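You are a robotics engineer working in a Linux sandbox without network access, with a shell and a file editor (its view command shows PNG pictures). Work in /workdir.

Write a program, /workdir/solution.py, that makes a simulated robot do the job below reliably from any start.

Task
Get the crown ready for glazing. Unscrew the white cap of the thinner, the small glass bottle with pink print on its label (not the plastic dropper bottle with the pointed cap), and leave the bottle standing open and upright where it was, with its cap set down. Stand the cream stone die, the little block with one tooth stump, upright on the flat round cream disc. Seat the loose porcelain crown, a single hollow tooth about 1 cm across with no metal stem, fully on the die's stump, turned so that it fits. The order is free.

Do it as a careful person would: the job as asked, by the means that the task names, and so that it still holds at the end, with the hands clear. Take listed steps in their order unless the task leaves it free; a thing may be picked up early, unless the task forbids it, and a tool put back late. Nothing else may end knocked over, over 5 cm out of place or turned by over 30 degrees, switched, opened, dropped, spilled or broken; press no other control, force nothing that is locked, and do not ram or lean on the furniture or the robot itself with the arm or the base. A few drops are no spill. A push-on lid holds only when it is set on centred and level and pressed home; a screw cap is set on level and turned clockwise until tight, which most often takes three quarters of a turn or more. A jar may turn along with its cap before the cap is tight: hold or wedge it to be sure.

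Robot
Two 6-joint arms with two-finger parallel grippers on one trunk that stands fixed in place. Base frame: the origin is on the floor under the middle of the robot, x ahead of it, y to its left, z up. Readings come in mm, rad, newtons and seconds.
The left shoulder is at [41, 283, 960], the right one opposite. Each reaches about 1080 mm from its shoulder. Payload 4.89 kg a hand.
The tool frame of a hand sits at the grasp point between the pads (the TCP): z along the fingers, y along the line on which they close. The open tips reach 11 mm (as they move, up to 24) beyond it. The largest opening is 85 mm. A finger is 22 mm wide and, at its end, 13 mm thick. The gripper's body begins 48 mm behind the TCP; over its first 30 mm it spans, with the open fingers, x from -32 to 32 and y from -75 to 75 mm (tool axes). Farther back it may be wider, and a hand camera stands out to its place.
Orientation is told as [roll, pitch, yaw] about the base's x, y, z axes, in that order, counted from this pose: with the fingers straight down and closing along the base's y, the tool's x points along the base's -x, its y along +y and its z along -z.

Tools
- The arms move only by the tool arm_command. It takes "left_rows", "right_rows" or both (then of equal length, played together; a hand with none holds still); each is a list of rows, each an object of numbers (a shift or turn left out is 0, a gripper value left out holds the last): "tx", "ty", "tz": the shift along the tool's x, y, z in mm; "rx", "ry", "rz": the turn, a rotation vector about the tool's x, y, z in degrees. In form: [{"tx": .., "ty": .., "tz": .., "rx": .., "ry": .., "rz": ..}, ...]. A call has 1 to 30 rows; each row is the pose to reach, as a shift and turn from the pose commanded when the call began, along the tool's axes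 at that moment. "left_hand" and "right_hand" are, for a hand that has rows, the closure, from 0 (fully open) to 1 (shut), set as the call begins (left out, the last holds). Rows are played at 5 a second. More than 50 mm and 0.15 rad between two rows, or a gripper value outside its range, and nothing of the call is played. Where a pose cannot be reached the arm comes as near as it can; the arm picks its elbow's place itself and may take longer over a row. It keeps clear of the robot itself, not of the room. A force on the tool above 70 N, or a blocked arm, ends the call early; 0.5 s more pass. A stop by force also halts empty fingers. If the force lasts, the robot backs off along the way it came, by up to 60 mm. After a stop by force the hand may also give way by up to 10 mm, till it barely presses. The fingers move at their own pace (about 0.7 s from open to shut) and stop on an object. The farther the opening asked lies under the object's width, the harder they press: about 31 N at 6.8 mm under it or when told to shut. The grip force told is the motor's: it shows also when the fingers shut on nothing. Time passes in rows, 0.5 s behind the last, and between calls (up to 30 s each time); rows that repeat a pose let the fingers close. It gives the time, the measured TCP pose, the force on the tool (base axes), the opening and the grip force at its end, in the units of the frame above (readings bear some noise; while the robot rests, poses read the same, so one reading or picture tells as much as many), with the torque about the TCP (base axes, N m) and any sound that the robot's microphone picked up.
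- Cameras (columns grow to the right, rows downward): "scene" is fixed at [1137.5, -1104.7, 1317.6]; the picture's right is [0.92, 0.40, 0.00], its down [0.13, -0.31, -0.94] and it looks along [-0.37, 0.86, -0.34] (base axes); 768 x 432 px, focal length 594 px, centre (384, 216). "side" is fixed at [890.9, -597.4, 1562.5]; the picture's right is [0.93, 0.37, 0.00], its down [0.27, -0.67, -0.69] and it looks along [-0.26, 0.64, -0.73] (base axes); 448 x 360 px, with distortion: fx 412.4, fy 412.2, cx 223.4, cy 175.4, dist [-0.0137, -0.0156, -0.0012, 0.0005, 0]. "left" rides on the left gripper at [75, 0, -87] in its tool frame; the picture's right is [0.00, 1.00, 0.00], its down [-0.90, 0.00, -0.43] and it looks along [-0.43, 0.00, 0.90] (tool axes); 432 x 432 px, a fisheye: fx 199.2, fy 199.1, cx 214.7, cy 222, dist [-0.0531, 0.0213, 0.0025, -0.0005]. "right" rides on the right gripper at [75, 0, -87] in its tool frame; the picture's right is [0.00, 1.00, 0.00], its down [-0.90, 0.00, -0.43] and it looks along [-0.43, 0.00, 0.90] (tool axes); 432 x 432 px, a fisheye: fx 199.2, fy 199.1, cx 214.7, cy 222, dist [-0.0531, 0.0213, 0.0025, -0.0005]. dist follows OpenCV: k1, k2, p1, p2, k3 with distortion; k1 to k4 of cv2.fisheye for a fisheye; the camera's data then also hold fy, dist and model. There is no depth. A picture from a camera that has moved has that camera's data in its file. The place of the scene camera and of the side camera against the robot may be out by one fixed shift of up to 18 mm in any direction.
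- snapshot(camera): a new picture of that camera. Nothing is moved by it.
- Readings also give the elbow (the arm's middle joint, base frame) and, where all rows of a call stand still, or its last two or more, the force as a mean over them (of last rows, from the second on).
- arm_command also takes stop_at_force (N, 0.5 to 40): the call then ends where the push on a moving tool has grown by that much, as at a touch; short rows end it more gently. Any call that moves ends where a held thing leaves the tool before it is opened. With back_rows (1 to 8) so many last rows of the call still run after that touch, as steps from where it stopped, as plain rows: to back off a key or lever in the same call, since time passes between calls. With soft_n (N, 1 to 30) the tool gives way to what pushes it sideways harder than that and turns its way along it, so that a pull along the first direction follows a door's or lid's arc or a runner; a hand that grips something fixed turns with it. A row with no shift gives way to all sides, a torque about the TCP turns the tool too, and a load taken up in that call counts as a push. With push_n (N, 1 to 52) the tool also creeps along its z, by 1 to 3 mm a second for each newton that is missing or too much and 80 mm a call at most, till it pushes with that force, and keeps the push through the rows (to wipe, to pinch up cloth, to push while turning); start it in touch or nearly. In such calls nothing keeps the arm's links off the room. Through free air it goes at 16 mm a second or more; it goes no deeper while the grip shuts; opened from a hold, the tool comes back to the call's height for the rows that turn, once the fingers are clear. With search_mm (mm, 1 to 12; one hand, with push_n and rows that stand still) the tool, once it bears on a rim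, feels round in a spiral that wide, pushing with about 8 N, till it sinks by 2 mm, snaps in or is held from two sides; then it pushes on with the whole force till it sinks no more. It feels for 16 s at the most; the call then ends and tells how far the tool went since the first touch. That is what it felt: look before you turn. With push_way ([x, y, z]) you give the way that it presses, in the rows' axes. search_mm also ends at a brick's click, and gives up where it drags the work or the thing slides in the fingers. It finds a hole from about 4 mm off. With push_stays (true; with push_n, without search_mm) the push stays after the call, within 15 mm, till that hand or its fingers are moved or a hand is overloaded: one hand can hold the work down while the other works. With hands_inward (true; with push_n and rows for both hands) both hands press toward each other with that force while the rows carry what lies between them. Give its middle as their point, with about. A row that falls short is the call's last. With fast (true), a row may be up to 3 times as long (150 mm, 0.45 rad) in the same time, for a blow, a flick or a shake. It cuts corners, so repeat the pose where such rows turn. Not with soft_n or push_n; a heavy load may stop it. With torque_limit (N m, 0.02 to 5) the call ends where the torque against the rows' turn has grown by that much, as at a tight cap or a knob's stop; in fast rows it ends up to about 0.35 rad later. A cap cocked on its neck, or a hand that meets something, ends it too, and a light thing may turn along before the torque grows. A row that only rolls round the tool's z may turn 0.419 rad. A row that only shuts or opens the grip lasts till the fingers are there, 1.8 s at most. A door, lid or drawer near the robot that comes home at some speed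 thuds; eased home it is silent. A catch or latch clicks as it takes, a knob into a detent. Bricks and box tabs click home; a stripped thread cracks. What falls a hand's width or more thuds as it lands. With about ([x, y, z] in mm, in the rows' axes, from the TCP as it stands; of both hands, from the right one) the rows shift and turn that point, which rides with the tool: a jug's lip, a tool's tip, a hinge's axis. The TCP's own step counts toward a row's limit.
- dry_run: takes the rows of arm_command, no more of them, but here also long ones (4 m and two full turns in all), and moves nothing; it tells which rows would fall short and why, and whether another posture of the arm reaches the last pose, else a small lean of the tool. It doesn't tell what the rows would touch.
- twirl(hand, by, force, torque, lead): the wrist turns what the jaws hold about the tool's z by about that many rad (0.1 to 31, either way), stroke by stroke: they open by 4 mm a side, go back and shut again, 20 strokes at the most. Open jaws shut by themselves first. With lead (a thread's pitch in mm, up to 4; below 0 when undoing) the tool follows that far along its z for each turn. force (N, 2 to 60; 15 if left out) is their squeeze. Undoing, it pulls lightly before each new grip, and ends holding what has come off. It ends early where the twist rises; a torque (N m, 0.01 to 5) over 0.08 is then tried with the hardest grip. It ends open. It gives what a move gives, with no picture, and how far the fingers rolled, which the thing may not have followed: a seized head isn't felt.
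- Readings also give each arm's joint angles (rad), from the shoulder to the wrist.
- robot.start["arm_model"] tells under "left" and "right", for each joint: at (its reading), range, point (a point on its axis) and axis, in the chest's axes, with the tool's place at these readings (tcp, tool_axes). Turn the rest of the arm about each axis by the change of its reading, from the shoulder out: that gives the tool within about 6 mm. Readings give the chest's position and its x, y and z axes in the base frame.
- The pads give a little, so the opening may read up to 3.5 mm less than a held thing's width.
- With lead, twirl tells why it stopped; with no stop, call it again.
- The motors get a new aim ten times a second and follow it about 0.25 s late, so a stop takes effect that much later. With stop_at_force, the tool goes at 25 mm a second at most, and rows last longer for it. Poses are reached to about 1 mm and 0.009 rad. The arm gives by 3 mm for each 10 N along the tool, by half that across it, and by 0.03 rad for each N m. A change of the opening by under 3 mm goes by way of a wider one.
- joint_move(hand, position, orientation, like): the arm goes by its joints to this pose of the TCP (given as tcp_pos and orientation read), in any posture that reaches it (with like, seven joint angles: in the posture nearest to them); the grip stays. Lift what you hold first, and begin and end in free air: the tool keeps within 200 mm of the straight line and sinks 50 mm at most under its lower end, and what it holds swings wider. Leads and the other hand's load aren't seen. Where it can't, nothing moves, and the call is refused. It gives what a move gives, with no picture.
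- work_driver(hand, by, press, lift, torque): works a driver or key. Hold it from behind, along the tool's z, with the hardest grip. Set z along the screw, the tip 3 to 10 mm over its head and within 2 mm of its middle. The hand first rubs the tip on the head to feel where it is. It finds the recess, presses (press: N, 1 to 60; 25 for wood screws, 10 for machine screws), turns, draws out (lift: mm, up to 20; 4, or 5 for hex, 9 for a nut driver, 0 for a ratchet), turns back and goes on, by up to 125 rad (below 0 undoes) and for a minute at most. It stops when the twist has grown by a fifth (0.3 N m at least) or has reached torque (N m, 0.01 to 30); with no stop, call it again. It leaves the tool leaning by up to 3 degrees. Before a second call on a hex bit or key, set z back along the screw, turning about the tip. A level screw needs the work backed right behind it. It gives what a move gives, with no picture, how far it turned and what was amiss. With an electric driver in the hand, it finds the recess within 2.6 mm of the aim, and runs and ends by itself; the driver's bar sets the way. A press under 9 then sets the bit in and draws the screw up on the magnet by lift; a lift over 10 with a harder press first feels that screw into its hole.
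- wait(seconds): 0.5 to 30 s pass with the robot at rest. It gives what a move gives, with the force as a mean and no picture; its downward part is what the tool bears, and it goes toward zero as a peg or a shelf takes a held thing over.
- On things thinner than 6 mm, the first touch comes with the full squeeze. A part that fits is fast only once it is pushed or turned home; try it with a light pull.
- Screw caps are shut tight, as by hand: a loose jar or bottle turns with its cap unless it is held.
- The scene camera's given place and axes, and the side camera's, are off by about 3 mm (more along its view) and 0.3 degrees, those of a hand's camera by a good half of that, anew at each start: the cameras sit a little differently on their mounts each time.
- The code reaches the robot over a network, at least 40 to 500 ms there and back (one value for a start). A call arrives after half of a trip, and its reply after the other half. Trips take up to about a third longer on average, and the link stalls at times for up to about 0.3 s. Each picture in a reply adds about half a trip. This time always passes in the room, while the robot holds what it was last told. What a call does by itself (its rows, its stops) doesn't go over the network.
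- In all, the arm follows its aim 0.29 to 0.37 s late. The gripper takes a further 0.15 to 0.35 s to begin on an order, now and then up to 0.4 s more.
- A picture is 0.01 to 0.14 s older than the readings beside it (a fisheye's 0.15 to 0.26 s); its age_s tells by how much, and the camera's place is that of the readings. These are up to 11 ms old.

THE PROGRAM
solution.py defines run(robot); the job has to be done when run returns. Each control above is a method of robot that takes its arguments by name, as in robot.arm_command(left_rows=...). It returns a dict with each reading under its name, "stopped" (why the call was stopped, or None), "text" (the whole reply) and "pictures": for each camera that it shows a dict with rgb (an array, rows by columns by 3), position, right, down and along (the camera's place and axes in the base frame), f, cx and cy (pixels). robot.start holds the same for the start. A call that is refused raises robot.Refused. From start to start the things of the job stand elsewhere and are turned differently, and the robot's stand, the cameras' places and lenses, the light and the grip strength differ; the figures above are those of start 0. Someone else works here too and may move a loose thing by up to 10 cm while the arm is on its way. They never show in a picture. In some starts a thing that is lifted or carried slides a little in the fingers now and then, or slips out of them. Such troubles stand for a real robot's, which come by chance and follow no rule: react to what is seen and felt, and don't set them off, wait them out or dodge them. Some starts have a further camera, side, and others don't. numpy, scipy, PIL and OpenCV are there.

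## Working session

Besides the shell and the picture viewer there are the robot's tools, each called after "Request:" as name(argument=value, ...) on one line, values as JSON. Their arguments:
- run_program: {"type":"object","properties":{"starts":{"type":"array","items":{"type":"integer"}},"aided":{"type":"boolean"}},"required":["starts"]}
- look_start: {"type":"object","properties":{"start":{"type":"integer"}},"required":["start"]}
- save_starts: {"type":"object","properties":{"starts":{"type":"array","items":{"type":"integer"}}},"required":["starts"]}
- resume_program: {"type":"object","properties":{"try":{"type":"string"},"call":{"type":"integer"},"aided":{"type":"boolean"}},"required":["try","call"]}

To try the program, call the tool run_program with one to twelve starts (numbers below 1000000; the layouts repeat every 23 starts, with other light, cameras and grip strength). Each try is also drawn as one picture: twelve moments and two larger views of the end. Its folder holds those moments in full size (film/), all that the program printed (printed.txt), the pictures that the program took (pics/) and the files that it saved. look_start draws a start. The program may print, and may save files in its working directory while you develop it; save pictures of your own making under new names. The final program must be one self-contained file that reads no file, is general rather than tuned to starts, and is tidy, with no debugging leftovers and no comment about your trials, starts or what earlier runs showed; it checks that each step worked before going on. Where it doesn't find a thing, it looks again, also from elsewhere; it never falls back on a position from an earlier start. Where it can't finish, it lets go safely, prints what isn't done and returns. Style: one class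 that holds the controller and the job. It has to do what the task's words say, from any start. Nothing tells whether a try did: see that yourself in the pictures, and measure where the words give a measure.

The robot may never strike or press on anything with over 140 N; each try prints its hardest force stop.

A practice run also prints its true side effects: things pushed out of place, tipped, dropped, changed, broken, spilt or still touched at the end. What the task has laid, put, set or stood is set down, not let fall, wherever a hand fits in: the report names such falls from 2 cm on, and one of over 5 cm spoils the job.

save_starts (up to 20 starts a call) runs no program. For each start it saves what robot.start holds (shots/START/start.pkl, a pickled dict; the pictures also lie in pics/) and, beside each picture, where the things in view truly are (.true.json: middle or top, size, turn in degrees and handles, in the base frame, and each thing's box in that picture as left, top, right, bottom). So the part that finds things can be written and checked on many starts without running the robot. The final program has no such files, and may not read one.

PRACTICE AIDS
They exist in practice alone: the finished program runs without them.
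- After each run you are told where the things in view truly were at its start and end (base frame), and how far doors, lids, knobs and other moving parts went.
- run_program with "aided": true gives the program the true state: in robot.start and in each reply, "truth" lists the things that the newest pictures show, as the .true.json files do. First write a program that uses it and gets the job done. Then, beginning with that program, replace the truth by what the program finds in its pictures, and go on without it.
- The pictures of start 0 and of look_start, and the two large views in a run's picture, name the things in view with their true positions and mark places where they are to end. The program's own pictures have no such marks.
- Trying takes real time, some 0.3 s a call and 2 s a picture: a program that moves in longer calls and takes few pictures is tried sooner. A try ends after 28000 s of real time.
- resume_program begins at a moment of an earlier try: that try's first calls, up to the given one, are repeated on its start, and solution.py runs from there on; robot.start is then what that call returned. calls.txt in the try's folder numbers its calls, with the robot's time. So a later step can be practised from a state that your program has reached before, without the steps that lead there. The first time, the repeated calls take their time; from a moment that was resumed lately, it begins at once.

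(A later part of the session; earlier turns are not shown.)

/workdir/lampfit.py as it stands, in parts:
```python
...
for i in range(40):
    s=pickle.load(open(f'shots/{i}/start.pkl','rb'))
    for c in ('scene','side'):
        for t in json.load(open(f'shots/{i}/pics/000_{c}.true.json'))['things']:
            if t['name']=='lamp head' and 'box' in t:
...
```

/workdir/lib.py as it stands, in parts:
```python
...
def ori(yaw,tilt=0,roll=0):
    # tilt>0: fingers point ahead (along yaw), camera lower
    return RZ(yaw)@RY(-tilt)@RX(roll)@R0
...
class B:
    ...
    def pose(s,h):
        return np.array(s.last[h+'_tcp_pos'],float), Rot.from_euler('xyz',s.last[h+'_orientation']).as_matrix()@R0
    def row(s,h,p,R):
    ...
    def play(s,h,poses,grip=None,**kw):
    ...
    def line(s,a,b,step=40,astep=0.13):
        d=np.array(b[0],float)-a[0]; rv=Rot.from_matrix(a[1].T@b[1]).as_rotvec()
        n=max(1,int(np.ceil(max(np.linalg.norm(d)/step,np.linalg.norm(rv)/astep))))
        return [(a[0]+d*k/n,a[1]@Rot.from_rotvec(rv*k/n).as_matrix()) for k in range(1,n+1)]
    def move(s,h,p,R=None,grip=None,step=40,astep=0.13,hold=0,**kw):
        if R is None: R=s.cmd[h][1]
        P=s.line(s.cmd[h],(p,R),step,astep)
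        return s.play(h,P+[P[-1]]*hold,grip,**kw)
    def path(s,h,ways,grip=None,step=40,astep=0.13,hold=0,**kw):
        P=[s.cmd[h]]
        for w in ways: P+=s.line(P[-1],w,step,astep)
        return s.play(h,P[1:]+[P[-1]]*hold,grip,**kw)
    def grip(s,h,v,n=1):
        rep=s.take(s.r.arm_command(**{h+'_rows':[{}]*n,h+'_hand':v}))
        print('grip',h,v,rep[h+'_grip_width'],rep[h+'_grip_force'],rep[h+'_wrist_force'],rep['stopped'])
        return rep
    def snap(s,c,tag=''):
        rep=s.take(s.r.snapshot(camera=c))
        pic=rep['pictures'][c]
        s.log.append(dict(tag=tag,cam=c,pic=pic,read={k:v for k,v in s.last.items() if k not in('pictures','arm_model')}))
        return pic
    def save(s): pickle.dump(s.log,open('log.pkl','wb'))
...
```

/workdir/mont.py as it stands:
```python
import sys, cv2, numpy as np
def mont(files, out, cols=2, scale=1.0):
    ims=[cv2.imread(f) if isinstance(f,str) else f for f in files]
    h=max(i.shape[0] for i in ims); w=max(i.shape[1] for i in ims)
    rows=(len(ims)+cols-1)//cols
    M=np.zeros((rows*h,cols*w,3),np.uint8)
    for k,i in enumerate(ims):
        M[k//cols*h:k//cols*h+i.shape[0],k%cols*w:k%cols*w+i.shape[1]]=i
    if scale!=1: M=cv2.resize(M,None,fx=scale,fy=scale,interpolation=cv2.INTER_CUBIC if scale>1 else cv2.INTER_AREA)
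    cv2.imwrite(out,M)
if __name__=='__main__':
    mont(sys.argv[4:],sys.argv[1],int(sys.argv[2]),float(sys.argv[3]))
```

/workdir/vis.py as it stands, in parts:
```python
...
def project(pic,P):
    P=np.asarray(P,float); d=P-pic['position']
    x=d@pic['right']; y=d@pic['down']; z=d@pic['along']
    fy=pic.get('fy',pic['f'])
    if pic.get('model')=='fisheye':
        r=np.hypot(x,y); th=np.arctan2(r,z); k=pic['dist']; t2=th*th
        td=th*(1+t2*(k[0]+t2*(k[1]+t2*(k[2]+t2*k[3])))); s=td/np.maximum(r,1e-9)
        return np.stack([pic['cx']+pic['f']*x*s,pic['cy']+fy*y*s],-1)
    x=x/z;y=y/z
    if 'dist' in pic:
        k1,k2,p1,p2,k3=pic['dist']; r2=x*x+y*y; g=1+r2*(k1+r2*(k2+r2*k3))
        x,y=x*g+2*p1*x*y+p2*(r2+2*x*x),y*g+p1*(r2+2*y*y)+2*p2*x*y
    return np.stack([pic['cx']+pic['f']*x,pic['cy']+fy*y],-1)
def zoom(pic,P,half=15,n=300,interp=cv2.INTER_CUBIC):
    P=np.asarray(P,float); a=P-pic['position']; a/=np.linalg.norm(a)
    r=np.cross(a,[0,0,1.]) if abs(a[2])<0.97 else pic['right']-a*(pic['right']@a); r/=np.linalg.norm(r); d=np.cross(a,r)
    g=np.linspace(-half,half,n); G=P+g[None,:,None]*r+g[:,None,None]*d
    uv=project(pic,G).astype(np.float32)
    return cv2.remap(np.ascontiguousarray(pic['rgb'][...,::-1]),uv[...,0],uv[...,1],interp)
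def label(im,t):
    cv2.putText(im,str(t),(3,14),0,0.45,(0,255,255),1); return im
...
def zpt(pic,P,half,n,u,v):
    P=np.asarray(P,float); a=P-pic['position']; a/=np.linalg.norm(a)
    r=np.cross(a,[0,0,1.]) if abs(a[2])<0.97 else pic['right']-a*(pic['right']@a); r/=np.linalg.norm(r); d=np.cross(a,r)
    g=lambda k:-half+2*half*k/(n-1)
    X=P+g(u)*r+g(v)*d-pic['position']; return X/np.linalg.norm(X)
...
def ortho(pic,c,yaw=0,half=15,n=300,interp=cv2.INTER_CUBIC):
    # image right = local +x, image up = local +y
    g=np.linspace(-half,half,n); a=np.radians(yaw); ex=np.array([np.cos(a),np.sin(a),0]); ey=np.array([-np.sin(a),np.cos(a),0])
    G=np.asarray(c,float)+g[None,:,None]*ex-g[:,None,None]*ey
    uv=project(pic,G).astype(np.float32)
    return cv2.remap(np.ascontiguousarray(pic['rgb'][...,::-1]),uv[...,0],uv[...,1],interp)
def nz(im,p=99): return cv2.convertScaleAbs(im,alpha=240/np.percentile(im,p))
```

View /workdir/v/a.png

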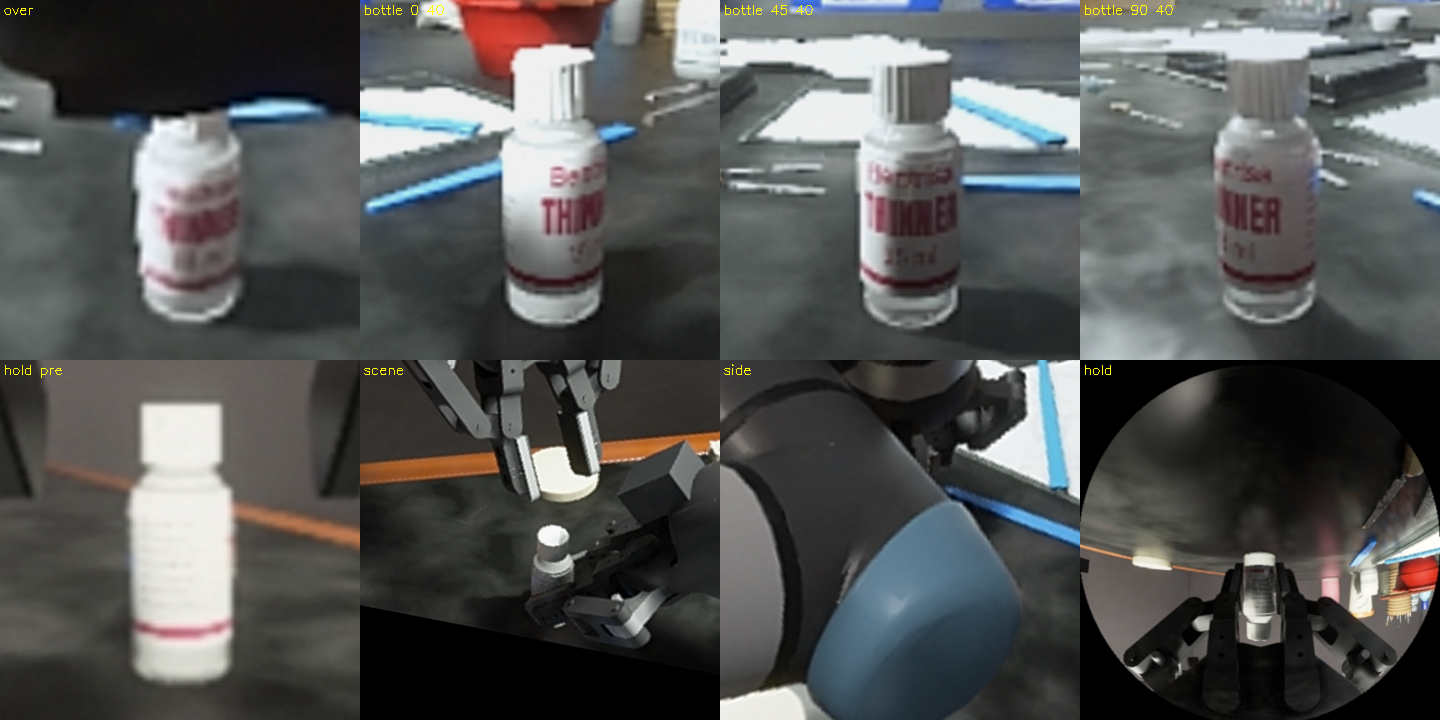

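```bash
cd /workdir; python3 - <<'E'
from vis import *
ims=[]
for i,h,ax in ((12,'right','x'),(35,'right','x'),(2,'left','x'),(4,'right','y'),(20,'right','y'),(38,'right','y')):
    s=pickle.load(open(f'shots/{i}/start.pkl','rb'))
    best=None
for ax in 'xy':
  c=[]
  for i in range(40):
    s=pickle.load(open(f'shots/{i}/start.pkl','rb'))
    for h in ('left','right'):
      for cam in ('scene',):
        pic=s['pictures'][cam]; p=np.array(s[h+'_tcp_pos']); d=p+[0,0,80]-pic['position']; n=np.linalg.norm(d); d/=n
        uv=project(pic,p+[0,0,140])
        if 5<uv[1] and 40<uv[0]<720: c.append((-abs(d[1] if ax=='x' else d[0])+n/8000,i,h,pic,p))
  c.sort(key=lambda x:x[0])
  for _,i,h,pic,p in c[:3]:
    g=np.linspace(-110,110,440); e=np.array([1.,0,0]) if ax=='x' else np.array([0,1.,0])
    G=p+[0,0,80]+g[None,:,None]*e-g[:,None,None]*np.array([0,0,1.])
    uv=project(pic,G).astype(np.float32); im=cv2.remap(np.ascontiguousarray(pic['rgb'][...,::-1]),uv[...,0],uv[...,1],cv2.INTER_CUBIC)
    im=(255*(im/255.)**0.5).astype(np.uint8)
    for k in range(-100,101,20):
        cv2.line(im,(220+2*k,0),(220+2*k,8),(0,255,0)); cv2.line(im,(0,220+2*k),(8,220+2*k),(0,255,0)); cv2.putText(im,str(80-k),(10,224+2*k),0,0.3,(0,255,0));cv2.putText(im,str(k),(212+2*k,20),0,0.3,(0,255,0))
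    d=p-pic['position']; cv2.putText(im,f'{i} {h} {np.round(d)}',(100,430),0,0.4,(0,255,255)); ims.append(im)
mont(ims,'v/a.png',3)
E
```

```text
(no output)
```

View /workdir/v/a.png

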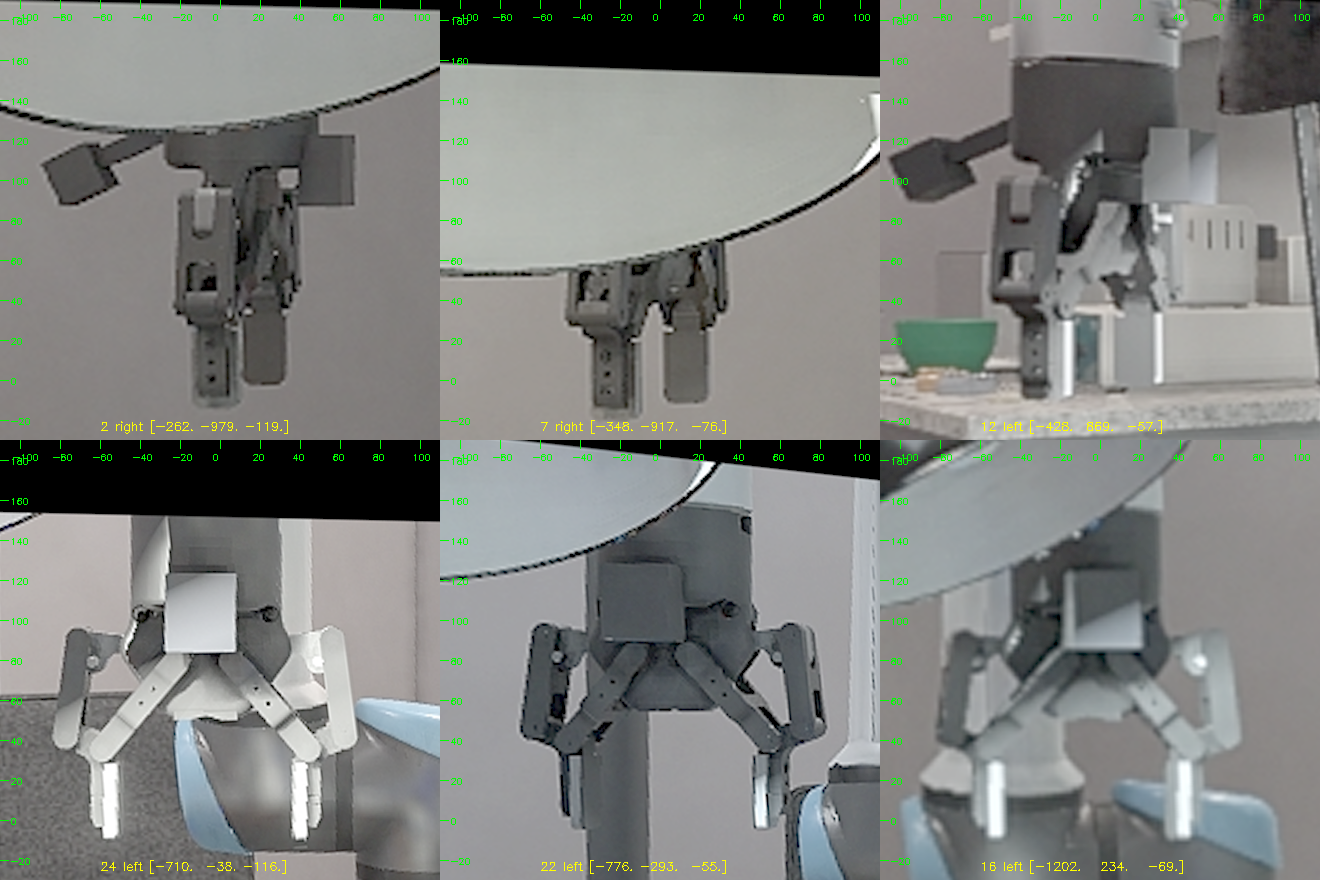

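```bash
cd /workdir; cat > e5.py <<'E'
def run(robot):
    b=B(robot); h='right'; b.dry=0
    def lid():
        return [(t['name'],t['centre'],t['yaw'],t['tilt']) for t in b.last['truth'] if t['name'] in('lid','thinner bottle')]
    try:
        b.move('left',[400,250,1020],ori(0))
        b.path(h,[([560,-200,920],ori(0)),([720,-120,900],ori(30))])
        b.snap(h,'over')
        key='thinner bottle'
        t=np.array(b.truth[key]['centre'])
        R=ori(-95,50); g=np.array([t[0],t[1],778]); p=g-R[:,2]*16
        b.path('left',[([450,230,880],ori(-30,30)),([650,220,850],ori(-70,50)),(p-R[:,2]*70,R)],grip=0.45)
        b.move('left',p,R,step=10,stop_at_force=6)
        b.grip('left',1,5)
        def at(yaw,z,tilt=12):
            R=ori(yaw,tilt); return np.array([t[0],t[1],z])-R[:,2]*24,R
        z=815.5
        b.move(h,*at(50,860),grip=1-29/85)
        b.snap(h,'top')
        b.move(h,*at(50,z),step=8,stop_at_force=6)
        for k in range(14):
            b.grip(h,1,3)
            b.play(h,[at(50+7*j,z+0.05*j) for j in range(1,4)])
            print('  T',b.last['right_ft_torque'],b.last['left_ft_torque'],b.last['right_wrist_force'])
            b.play(h,[at(50+7*j,z+0.05*j) for j in range(4,11)])
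            print('  T',b.last['right_ft_torque'],b.last['left_ft_torque'],b.last['right_wrist_force'])
            rep=b.play(h,[at(120,z+0.5+j) for j in (1,2,3,3,3)])
            print('  pull',b.last['right_wrist_force'],b.last['left_wrist_force'],b.last['right_tcp_pos'],b.last['right_grip_width'])
            b.snap('left','s%d'%k); print(k,lid())
            if abs(b.last['right_wrist_force'][2])<2.5: break
            b.play(h,[at(120,z+0.5)])
            b.grip(h,1-28/85,2)
            z+=0.4
            b.play(h,[at(120-7*j,z) for j in range(1,11)])
        b.move(h,*at(120,z+25),step=5,stop_at_force=6)
        b.snap('left','off');b.snap(h,'off');b.snap('scene'); print(lid())
    except Short: pass
    finally:
        b.save()
E
cat lib.py e5.py > solution.py
```

```text
(no output)
```

Request:
run_program(starts=[14], aided=true)

```text
start 14: the program ran to its end; ended at 29 s after 18 calls; force stops 0; side effects: thinner is still touched; thinner/cap is still touched; picture: runs/008_start14/film.png
truly, at the start (base frame, mm): thinner bottle middle [849.0, -28.0, 792.0], turned -45.0 degrees; stone die middle [635.0, -7.0, 773.0], turned -32.0 degrees; flat firing disc middle [730.0, -107.0, 764.0], turned -14.0 degrees; lamp head middle [695.0, 186.0, 1257.0], turned to -0.0 degrees (shut 0.0, open 35.0); syringe cap middle [636.0, 303.0, 767.0], turned 137.0 degrees; glaze syringe middle [673.0, 268.0, 767.0], turned 137.0 degrees; porcelain crown middle [700.0, 106.0, 765.0], turned -45.0 degrees; ceramic-tipped tweezers leaf middle [688.0, 281.0, 767.0], turned to 4.5 degrees (shut 0.0, open 4.0); ceramic-tipped tweezers middle [694.0, 280.0, 761.0], turned -45.0 degrees; syringe plunger middle [730.0, 214.0, 767.0], slid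 to -0.0 (shut 0.0, open 45.0); shade tab middle [634.0, 382.0, 767.0], turned 5.0 degrees; shade tab middle [784.0, 152.0, 762.0], turned 46.0 degrees; shade tab middle [643.0, 384.0, 767.0], turned 5.0 degrees; shade tab middle [653.0, 386.0, 767.0], turned 5.0 degrees; shade tab middle [662.0, 384.0, 767.0], turned 5.0 degrees; shade guide middle [706.0, 367.0, 766.0], turned 5.0 degrees
truly, at the end (base frame, mm): thinner bottle middle [850.0, -28.0, 795.0], turned -46.0 degrees; stone die middle [635.0, -7.0, 773.0], turned -32.0 degrees; flat firing disc middle [730.0, -107.0, 764.0], turned -14.0 degrees; lid middle [849.0, -28.0, 825.0], turned 24.0 degrees; shade tab middle [866.0, 73.0, 762.0], turned 33.0 degrees; blue spatula middle [954.0, -15.0, 762.0], turned 132.0 degrees; shade tab middle [876.0, 90.0, 762.0], turned 55.0 degrees; paper tissue middle [981.0, 73.0, 768.0]; blue spatula middle [999.0, 73.0, 771.0], turned 71.0 degrees; paper tissue middle [1009.0, 79.0, 769.0]; glass slab middle [1004.0, 88.0, 763.0], turned -52.0 degrees; shade tab middle [784.0, 152.0, 762.0], turned 46.0 degrees; porcelain crown middle [700.0, 106.0, 765.0], turned -45.0 degrees; stain brush middle [887.0, 220.0, 783.0], turned 31.0 degrees; locking tweezers leaf middle [1076.0, -132.0, 768.0], turned to 4.5 degrees (shut 0.0, open 4.0); locking tweezers middle [1072.0, -133.0, 761.0], turned 134.0 degrees
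truly, parts that move: lamp head turns from 0 (shut) to 35 (open) degrees: -0 at the start, -0 to -0 on the way, -0 at the end; ceramic-tipped tweezers leaf turns from 0 (shut) to 4 (open) degrees: 4.5 at the start, 4.5 to 4.5 on the way, 4.5 at the end; syringe plunger slides from 0 (shut) to 45 (open) mm: -0 at the start, -0 to -0 on the way, -0 at the end; lower lamp arm turns from 0 (shut) to 25 (open) degrees: -0 at the start, -0 to -0 on the way, -0 at the end; locking tweezers leaf turns from 0 (shut) to 4 (open) degrees: 4.5 at the start, 4.5 to 4.5 on the way, 4.5 at the end
move left [ 400.  250. 1020.] err [-1.7  1.3  0. ] [-0.004 -0.003 -0.   ] F [-0.9, -0.1, -0.2] w 85.3 
move right [ 720. -120.  900.] err [ 1.1 -0.4 -0.2] [0.001 0.003 0.003] F [-0.5, -1.1, 0.3] w 85.0 
move left [854.7  37.6 833.3] err [-0.2  1.1  0.1] [ 0.002 -0.     0.   ] F [0.3, 0.0, 0.7] w 47.1 
move left [850.1 -15.8 788.3] err [ 0.6  0.4 -1. ] [-0.001 -0.002  0.001] F [-0.2, 0.0, 0.0] w 47.1 
grip left 1 24.5 44.2 [-0.3, -0.6, -0.1] None
move right [845.8 -31.8 883.5] err [-0.5 -0.2  1.1] [-0.003  0.002 -0.001] F [0.1, 0.0, 1.2] w 29.1 
move right [845.8 -31.8 839. ] err [ 0.6 -0.4  0.6] [ 0.001 -0.001  0.   ] F [0.2, -0.1, 1.3] w 29.1 
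grip right 1 18.3 44.0 [-1.6, 0.9, -0.5] None
move right [847.4 -32.7 839.1] err [ 0.4 -0.5  0.2] [ 0.002  0.002 -0.001] F [-0.3, 0.8, 0.9] w 18.3 
  T [0.02, 0.0, -0.07] [0.06, 0.02, 0.1] [-0.3, 0.8, 0.9]
move right [851.5 -32.3 839.5] err [ 0.  -0.1  0.3] [-0.002  0.002 -0.003] F [0.2, 0.5, 0.3] w 18.3 
  T [-0.02, -0.02, -0.04] [0.05, 0.06, 0.06] [0.2, 0.5, 0.3]
move right [851.5 -32.3 842.5] err [ 0.1  0.  -1.2] [-0.001  0.001 -0.003] F [1.1, 0.9, -2.4] w 18.3 
  pull [1.1, 0.9, -2.4] [-0.8, -0.9, 3.3] [851.6, -32.3, 841.3] 18.3
0 [('thinner bottle', [849.0, -28.0, 793.0], -46.0, 0), ('lid', [849.0, -28.0, 823.0], 24.0, 0)]
 stopped in row 3 (right hand): the force on the tool changed by as much as was asked; the commanded pose now lies on the row's line, as far along as the tool got
move right [851.5 -32.3 864. ] err [  0.4   0.  -20.5] [-0.001  0.001 -0.003] F [-0.8, 0.1, -1.4] w 18.3 stopped in row 3 (right hand): the force on the tool changed by as much as was asked; the commanded pose now lies on the row's line, as far along as the tool got
[('thinner bottle', [850.0, -28.0, 795.0], -46.0, 0), ('lid', [849.0, -28.0, 825.0], 24.0, 0)]
```

```bash
cd /workdir; python3 - <<'E'
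s=open('e5.py').read()
s=s.replace("b.grip('left',1,5)\n","b.grip('left',1,5)\n        b.move('left',p-[0,0,2.0],R,hold=3)\n")
s=s.replace("rep=b.play(h,[at(120,z+0.5+j) for j in (1,2,3,3,3)])","rep=b.play(h,[at(120,z+0.5+j) for j in (1.5,3,4,4,4,4,4)])")
s=s.replace("if abs(b.last['right_wrist_force'][2])<2.5: break","if abs(b.last['right_wrist_force'][2])<1.5: break")
s=s.replace("""        b.snap('left','off');""","""        b.snap('left','off');b.snap(h,'off');print(lid())
        b.move(h,*at(60,850))
        R=ori(45,12); c=np.array([790,-70,850.])
        b.move(h,c-R[:,2]*24,R); c[2]=772
        b.move(h,c-R[:,2]*24,R); c[2]=755
        b.move(h,c-R[:,2]*24,R,step=1.5,stop_at_force=3)
        b.snap(h,'down'); b.grip(h,1-30/85,2); c[2]=830
        b.move(h,c-R[:,2]*24,R)
        b.grip('left',0.45,2)
        R=b.cmd['left'][1]; b.move('left',b.cmd['left'][0]-R[:,2]*70)
        b.snap('left','off');""")
open('e5.py','w').write(s)
E
cat lib.py e5.py > solution.py
```

```text
(no output)
```

Request:
run_program(starts=[14], aided=true)

```text
start 14: the program ran to its end; ended at 111 s after 70 calls; force stops 0; side effects: none; picture: runs/009_start14/film.png
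truly, at the start (base frame, mm): thinner bottle middle [849.0, -28.0, 792.0], turned -45.0 degrees; stone die middle [635.0, -7.0, 773.0], turned -32.0 degrees; flat firing disc middle [730.0, -107.0, 764.0], turned -14.0 degrees; lamp head middle [695.0, 186.0, 1257.0], turned to -0.0 degrees (shut 0.0, open 35.0); syringe cap middle [636.0, 303.0, 767.0], turned 137.0 degrees; glaze syringe middle [673.0, 268.0, 767.0], turned 137.0 degrees; porcelain crown middle [700.0, 106.0, 765.0], turned -45.0 degrees; ceramic-tipped tweezers leaf middle [688.0, 281.0, 767.0], turned to 4.5 degrees (shut 0.0, open 4.0); ceramic-tipped tweezers middle [694.0, 280.0, 761.0], turned -45.0 degrees; syringe plunger middle [730.0, 214.0, 767.0], slid to -0.0 (shut 0.0, open 45.0); shade tab middle [634.0, 382.0, 767.0], turned 5.0 degrees; shade tab middle [784.0, 152.0, 762.0], turned 46.0 degrees; shade tab middle [643.0, 384.0, 767.0], turned 5.0 degrees; shade tab middle [653.0, 386.0, 767.0], turned 5.0 degrees; shade tab middle [662.0, 384.0, 767.0], turned 5.0 degrees; shade guide middle [706.0, 367.0, 766.0], turned 5.0 degrees
truly, at the end (base frame, mm): thinner bottle middle [849.0, -28.0, 792.0], turned -46.0 degrees; stone die middle [635.0, -7.0, 773.0], turned -32.0 degrees; flat firing disc middle [730.0, -107.0, 764.0], turned -14.0 degrees; shade tab middle [866.0, 73.0, 762.0], turned 33.0 degrees; lid middle [790.0, -71.0, 767.0], turned -61.0 degrees; shade tab middle [876.0, 90.0, 762.0], turned 55.0 degrees; blue spatula middle [954.0, -15.0, 762.0], turned 132.0 degrees; paper tissue middle [981.0, 73.0, 768.0]; blue spatula middle [999.0, 73.0, 771.0], turned 71.0 degrees; shade tab middle [784.0, 152.0, 762.0], turned 46.0 degrees; glass slab middle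 [1004.0, 88.0, 763.0], turned -52.0 degrees; paper tissue middle [1009.0, 79.0, 769.0]; porcelain crown middle [700.0, 106.0, 765.0], turned -45.0 degrees; stain brush middle [887.0, 220.0, 783.0], turned 31.0 degrees; syringe plunger middle [730.0, 214.0, 767.0], slid to -0.0 (shut 0.0, open 45.0); palette lid middle [868.0, 257.0, 773.0], turned -48.0 degrees
truly, parts that move: lamp head turns from 0 (shut) to 35 (open) degrees: -0 at the start, -0 to -0 on the way, -0 at the end; ceramic-tipped tweezers leaf turns from 0 (shut) to 4 (open) degrees: 4.5 at the start, 4.5 to 4.5 on the way, 4.5 at the end; syringe plunger slides from 0 (shut) to 45 (open) mm: -0 at the start, -0 to -0 on the way, -0 at the end; lower lamp arm turns from 0 (shut) to 25 (open) degrees: -0 at the start, -0 to -0 on the way, -0 at the end; locking tweezers leaf turns from 0 (shut) to 4 (open) degrees: 4.5 at the start, 4.5 to 4.5 on the way, 4.5 at the end
 -0.1, 3.2]
move right [851.5 -32.3 845.1] err [ 0.5  0.2 -1.7] [-0.001  0.001  0.002] F [-1.2, -1.0, -6.4] w 18.6 
  pull [-1.2, -1.0, -6.4] [1.0, 0.6, 4.9] [852.0, -32.1, 843.4] 18.6
4 [('thinner bottle', [850.0, -28.0, 793.0], -46.0, 0), ('lid', [850.0, -28.0, 826.0], -56.0, 0)]
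move right [851.5 -32.3 841.1] err [0.3 0.2 1.2] [-0.    -0.     0.002] F [0.0, -0.4, 0.2] w 18.6 
grip right 0.6705882352941177 28.4 0.0 [-0.2, -0.4, 0.0] None
move right [845.8 -31.8 841. ] err [0.4 0.4 0.5] [0.004 0.003 0.001] F [0.2, 0.3, 0.3] w 28.4 
grip right 1 18.1 43.8 [0.7, -0.7, -0.3] None
move right [847.4 -32.7 841.1] err [0.3 0.3 0.5] [0.001 0.003 0.004] F [0.2, 0.5, 0.2] w 18.1 
  T [0.0, 0.01, 0.02] [-0.02, 0.02, -0.01] [0.2, 0.5, 0.2]
move right [851.5 -32.3 841.5] err [0.2 0.2 0.3] [ 0.001 -0.002  0.003] F [-0.6, 0.7, -0.9] w 18.1 
  T [-0.03, -0.01, 0.02] [-0.05, 0.04, 0.02] [-0.6, 0.7, -0.9]
move right [851.5 -32.3 845.5] err [-0.2 -0.1  0.7] [ 0.001 -0.002  0.001] F [-0.5, 0.7, 0.1] w 18.1 
  pull [-0.5, 0.7, 0.1] [-0.4, 0.2, 3.6] [851.3, -32.4, 846.2] 18.1
5 [('thinner bottle', [849.0, -28.0, 792.0], -46.0, 0), ('lid', [849.0, -28.0, 829.0], 14.0, 1)]
move right [851.5 -32.3 866. ] err [ 1.6 -0.4 -0.1] [ 0.001 -0.002  0.003] F [0.1, -0.3, 0.1] w 18.1 
[('thinner bottle', [849.0, -28.0, 792.0], -46.0, 0), ('lid', [851.0, -29.0, 849.0], 14.0, 1)]
move right [846.5 -32.3 873.5] err [1.1 0.  0.9] [-0.    -0.002  0.003] F [-0.8, 1.1, -0.6] w 18.1 
move right [786.5 -73.5 873.5] err [ 0.6 -0.5 -0.1] [ 0.002  0.    -0.001] F [0.1, -0.4, -0.1] w 18.1 
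move right [786.5 -73.5 795.5] err [1.9 1.5 0.9] [ 0.001 -0.001  0.001] F [0.2, -0.8, 0.4] w 18.1 
 stopped in row 9 (right hand): the force on the tool changed by as much as was asked; the commanded pose now lies on the row's line, as far along as the tool got
move right [786.5 -73.5 778.5] err [ 0.3 -0.5  7.5] [ 0.    -0.     0.001] F [-0.8, -0.3, 0.1] w 18.1 stopped in row 9 (right hand): the force on the tool changed by as much as was asked; the commanded pose now lies on the row's line, as far along as the tool got
grip right 0.6470588235294117 30.5 0.0 [0.5, -1.4, 0.2] None
move right [786.5 -73.5 853.5] err [ 0.4  0.6 -0.8] [ 0.001 -0.001  0.001] F [0.1, -0.5, 0.2] w 30.5 
grip left 0.45 47.0 0.1 [-0.4, 0.1, -0.8] None
move left [854.7  37.6 831.3] err [-0.8  0.7  0. ] [0.001 0.003 0.002] F [-0.3, 0.2, -0.4] w 47.0 
[('thinner bottle', [849.0, -28.0, 792.0], -46.0, 0), ('lid', [790.0, -71.0, 767.0], -61.0, 0)]
```

```bash
cd /workdir; grep -E "pull|^[0-9] |  T|left" runs/009_start14/printed.txt | cut -c1-150; python3 -c "
from vis import *
L=pickle.load(open('runs/009_start14/log.pkl','rb'))
A=[label(nz(zoom(l['pic'],[849,-28,805],45,300)),l['tag']+l['cam']) for l in L[1:3]+L[-7:]]
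A+=[label(nz(zoom(l['pic'],[790,-71,767],30,300)),l['tag']+l['cam']) for l in L[-2:-1]]
mont(A,'v/a.png',5)"
```

```text
move left [ 400.  250. 1020.] err [-1.7  1.3  0. ] [-0.004 -0.003 -0.   ] F [-0.9, -0.1, -0.2] w 85.3 
move left [854.7  37.6 833.3] err [-0.2  1.5 -0.3] [ 0.004  0.005 -0.006] F [0.2, 0.2, 0.5] w 47.1 
move left [850.1 -15.8 788.3] err [ 0.1  0.6 -0.9] [ 0.002  0.004 -0.003] F [-0.3, 0.0, 0.0] w 47.1 
grip left 1 24.5 43.3 [0.4, -0.2, -0.4] None
move left [850.1 -15.8 786.3] err [0.1 0.6 0.9] [-0.     0.003 -0.002] F [-0.5, -0.1, 2.9] w 24.5 
  T [0.0, -0.02, -0.07] [-0.06, -0.03, 0.04] [0.5, 0.0, -0.6]
  T [0.07, 0.02, 0.03] [0.04, 0.02, 0.02] [-0.9, 2.4, -0.1]
  pull [-0.2, 1.4, -6.1] [1.0, -1.3, 6.2] [851.2, -32.1, 841.1] 18.6
0 [('thinner bottle', [849.0, -29.0, 793.0], -45.0, 0), ('lid', [849.0, -28.0, 822.0], 24.0, 0)]
  T [-0.01, 0.01, -0.05] [-0.1, 0.03, -0.02] [0.2, -1.1, -0.3]
  T [0.0, -0.05, -0.04] [-0.04, -0.01, 0.01] [1.9, 0.4, -0.1]
  pull [1.7, -1.8, -7.6] [-1.6, 0.3, 6.8] [851.4, -32.3, 841.6] 18.2
1 [('thinner bottle', [849.0, -28.0, 794.0], -45.0, 0), ('lid', [849.0, -28.0, 824.0], 94.0, 0)]
  T [-0.02, -0.07, 0.01] [-0.04, 0.03, 0.0] [-0.1, -1.2, 2.1]
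  T [-0.03, -0.02, -0.02] [-0.13, 0.05, 0.03] [-1.1, -3.5, 2.7]
  pull [1.5, -0.1, -5.9] [-0.2, 1.7, 5.5] [851.9, -32.5, 842.6] 18.2
2 [('thinner bottle', [849.0, -28.0, 793.0], -46.0, 0), ('lid', [849.0, -28.0, 824.0], 164.0, 0)]
  T [-0.02, -0.03, -0.03] [-0.11, -0.03, -0.03] [1.7, -1.4, 0.7]
  T [-0.02, 0.02, -0.01] [-0.08, 0.04, 0.02] [-1.5, -0.7, -0.1]
  pull [-1.4, -1.0, -5.9] [1.6, 0.0, 6.7] [852.3, -31.9, 843.0] 18.5
3 [('thinner bottle', [850.0, -28.0, 793.0], -46.0, 0), ('lid', [850.0, -28.0, 825.0], -126.0, 0)]
  T [-0.02, 0.0, 0.0] [-0.01, 0.01, 0.01] [2.2, -0.4, 1.5]
  T [-0.03, 0.03, -0.04] [0.02, -0.03, 0.0] [1.3, -0.1, 3.2]
  pull [-1.2, -1.0, -6.4] [1.0, 0.6, 4.9] [852.0, -32.1, 843.4] 18.6
4 [('thinner bottle', [850.0, -28.0, 793.0], -46.0, 0), ('lid', [850.0, -28.0, 826.0], -56.0, 0)]
  T [0.0, 0.01, 0.02] [-0.02, 0.02, -0.01] [0.2, 0.5, 0.2]
  T [-0.03, -0.01, 0.02] [-0.05, 0.04, 0.02] [-0.6, 0.7, -0.9]
  pull [-0.5, 0.7, 0.1] [-0.4, 0.2, 3.6] [851.3, -32.4, 846.2] 18.1
5 [('thinner bottle', [849.0, -28.0, 792.0], -46.0, 0), ('lid', [849.0, -28.0, 829.0], 14.0, 1)]
grip left 0.45 47.0 0.1 [-0.4, 0.1, -0.8] None
move left [854.7  37.6 831.3] err [-0.8  0.7  0. ] [0.001 0.003 0.002] F [-0.3, 0.2, -0.4] w 47.0 
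```

View /workdir/v/a.png

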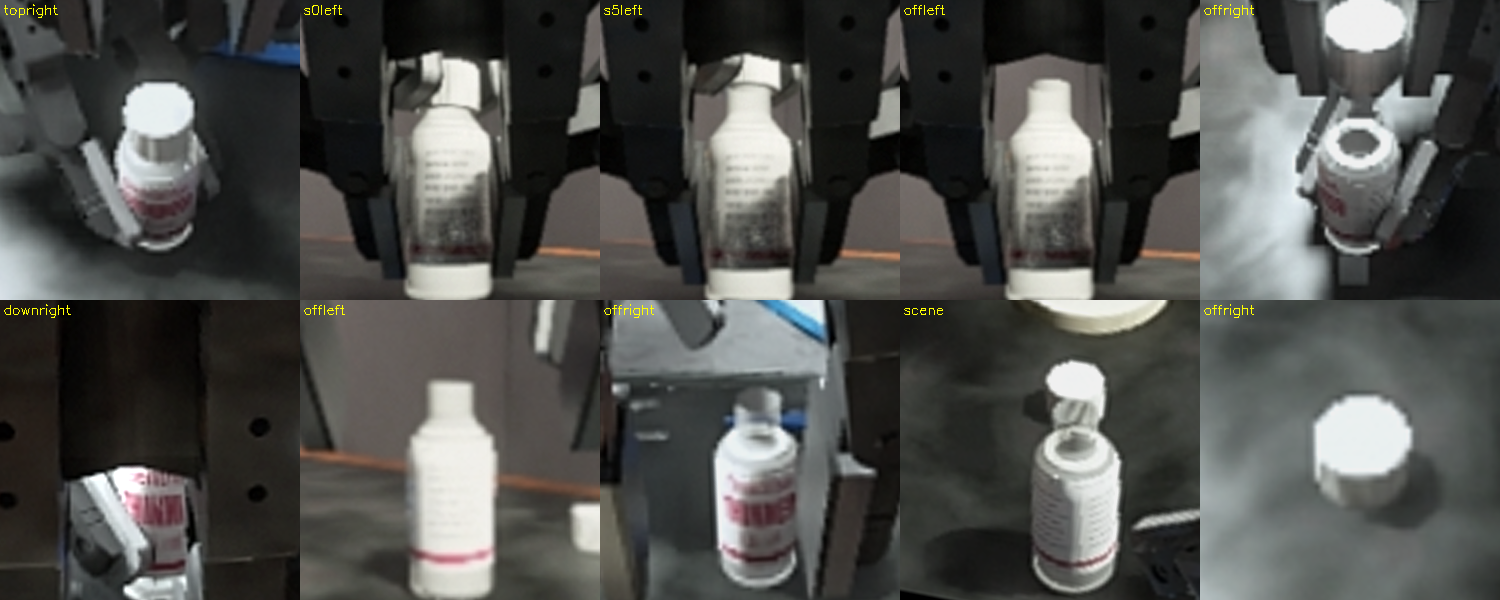

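```bash
cd /workdir; cat >> vis.py <<'E'
from scipy.spatial.transform import Rotation as Rot
def fix(pic,c):
    p=dict(pic); M=np.stack([pic['right'],pic['down'],pic['along']],1)
    p['position']=pic['position']+M@c[:3]; M=M@Rot.from_rotvec(c[3:6]).as_matrix()
    p['right'],p['down'],p['along']=M.T; return p
E
cat > cal1.py <<'E'
from vis import *
from scipy.optimize import least_squares
L=pickle.load(open('runs/005_start14/log.pkl','rb'))[1:21]
X0=np.array([629.81,0.502,785.747])
# stump top centres read from the zoomed views
top={0:(70,140),1:(84,155),2:(100,175),3:(117,178),4:(150,175),5:(165,146),6:(167,121),7:(164,102),8:(134,82),9:(112,81),10:(93,82)}
obs=[]
a=np.radians(-32); ex=np.array([np.cos(a),np.sin(a),0]); ey=np.array([-np.sin(a),np.cos(a),0])
for k,(u,v) in top.items():
    P=X0+(-7+14*u/259)*ex-(-7+14*v/259)*ey; obs.append((k,project(L[k]['pic'],P)))
for k,(u,v) in {11:(172,81),12:(167,80),13:(161,85),14:(158,85),15:(158,88),16:(159,90),17:(160,96),18:(164,100),19:(168,94)}.items():
    d=zpt(L[k]['pic'],X0-[0,0,4],9,260,u,v); obs.append((k,project(L[k]['pic'],L[k]['pic']['position']+50*d)))
def res(x):
    return np.r_[np.concatenate([project(fix(L[k]['pic'],x[3:]),x[:3])-uv for k,uv in obs]),x[3:6]/4,x[6:]/0.008]
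o=least_squares(res,np.r_[X0,np.zeros(6)],x_scale=[1]*6+[.01]*3)
print(o.x.round(4),np.round(o.fun[:-6].reshape(-1,2),1).tolist())
c=o.x[3:]; np.save('c005.npy',c)
P=[fix(l['pic'],c) for l in L]
ims=[]
for z in (770,771,772,774,775,776,777,778,785):
    acc=0
    for p in P[:11]:
        im=ortho(p,[635,-7,z],-32,25,400).astype(np.float32).mean(2); im=np.log(im+15)
        g=np.hypot(cv2.Sobel(im,5,1,0),cv2.Sobel(im,5,0,1)); acc=acc+g/(g+0.3)
    ims.append(label(cv2.cvtColor(np.clip(acc/11*380,0,255).astype(np.uint8),8),z))
mont(ims,'v/a.png',3)
E
python3 cal1.py
```

```text
[ 6.292764e+02  1.007500e+00  7.844742e+02  2.511800e+00 -5.392000e-01
 -4.546000e-01 -6.000000e-04  7.000000e-04  5.200000e-03] [[0.1, -0.9], [-1.0, 0.1], [0.2, -0.2], [0.1, 1.2], [1.2, 0.3], [-0.1, -0.5], [-0.1, -0.4], [0.6, 0.6], [-0.1, -0.7], [-0.2, -0.3], [1.0, 0.9], [0.2, 0.3], [-0.0, 0.0], [-0.6, 0.7], [-0.6, 0.0], [-0.1, -0.2], [0.2, -0.7], [-0.1, -0.1], [-0.4, 0.5], [0.1, -0.5]]
```

View /workdir/v/a.png

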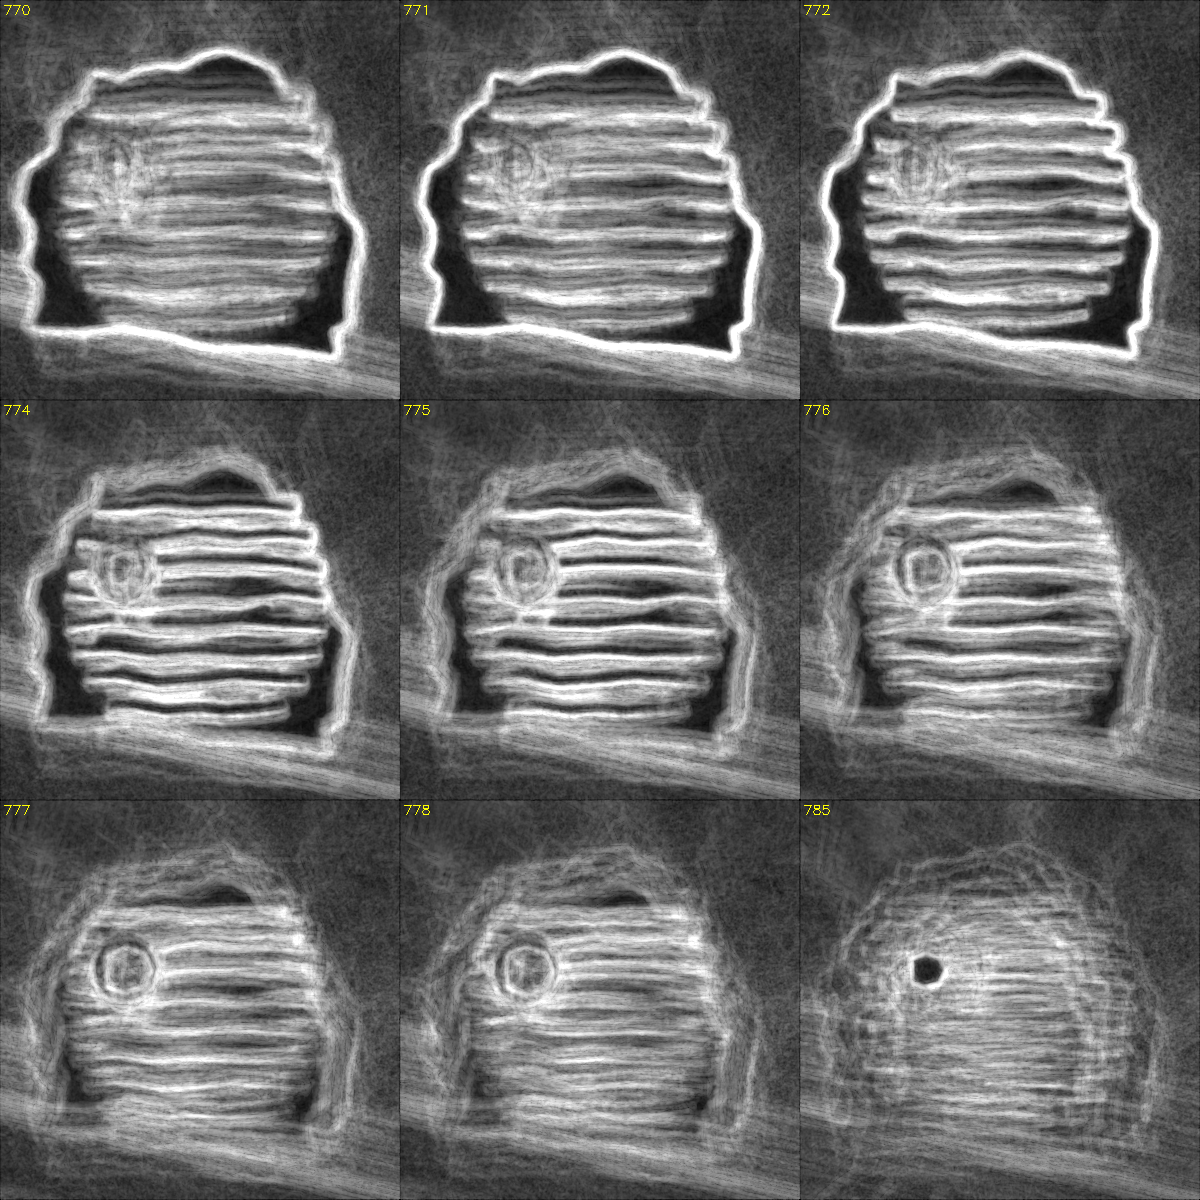

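```bash
cd /workdir; cat > mosaic.py <<'E'
from vis import *
import json
g=np.arange(-650,650,1.25); h=np.arange(-100,650,1.25)
ex=np.array([1,-1,0])/2**.5; ey=np.array([1,1,0])/2**.5
O=np.array([650,-140,762.])
stack=[];pts=[]
for i in range(40):
    s=pickle.load(open(f'shots/{i}/start.pkl','rb')); T={}
    for c in s['pictures']:
        for t in json.load(open(f'shots/{i}/pics/000_{c}.true.json'))['things']: T[t['name']]=t
    off=np.array(T['thinner bottle']['centre'])-np.array([813,-63,792])
    if i<23: pts.append((np.array(T['stone die']['centre'])-off,np.array(T['flat firing disc']['centre'])-off))
    if i in (6,9,11,5,29,32,34,13,36,15,38,21):
        pic=s['pictures']['side']
        G=O+off+g[None,:,None]*ex+h[::-1,None,None]*ey
        uv=project(pic,G).astype(np.float32); im=cv2.remap(np.ascontiguousarray(pic['rgb'][...,::-1]),uv[...,0],uv[...,1],cv2.INTER_CUBIC)
        stack.append((i,im,(im.max(2)>0).mean()))
stack.sort(key=lambda x:-x[2]); print([(a,round(c,2)) for a,b,c in stack])
im=[b for a,b,c in stack if a==9][0].copy(); m=im.max(2)==0; im[m]=stack[0][1][m]
def px(p): return (int(((p-O)@ex+650)/1.25),int((650-(p-O)@ey)/1.25))
for d,c in pts: cv2.circle(im,px(d),3,(0,255,0),-1); cv2.circle(im,px(c),3,(255,0,255),-1)
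cv2.circle(im,px(np.array([665,71,760])),7,(0,0,255),1);cv2.circle(im,px(np.array([813,-63,760])),10,(0,0,255),1)
for k in range(-600,650,100): cv2.putText(im,str(k),(int((k+650)/1.25)-10,595),0,.4,(0,255,255)); cv2.putText(im,str(k),(2,int((650-k)/1.25)),0,.4,(0,255,255))
cv2.imwrite('v/a.png',cv2.resize(im,None,fx=1.3,fy=1.3,interpolation=cv2.INTER_CUBIC))
E
python3 mosaic.py
```

```text
[(6, np.float64(0.84)), (36, np.float64(0.78)), (11, np.float64(0.76)), (32, np.float64(0.76)), (13, np.float64(0.75)), (9, np.float64(0.75)), (15, np.float64(0.71)), (5, np.float64(0.69)), (38, np.float64(0.68)), (21, np.float64(0.4)), (34, np.float64(0.39)), (29, np.float64(0.28))]
```

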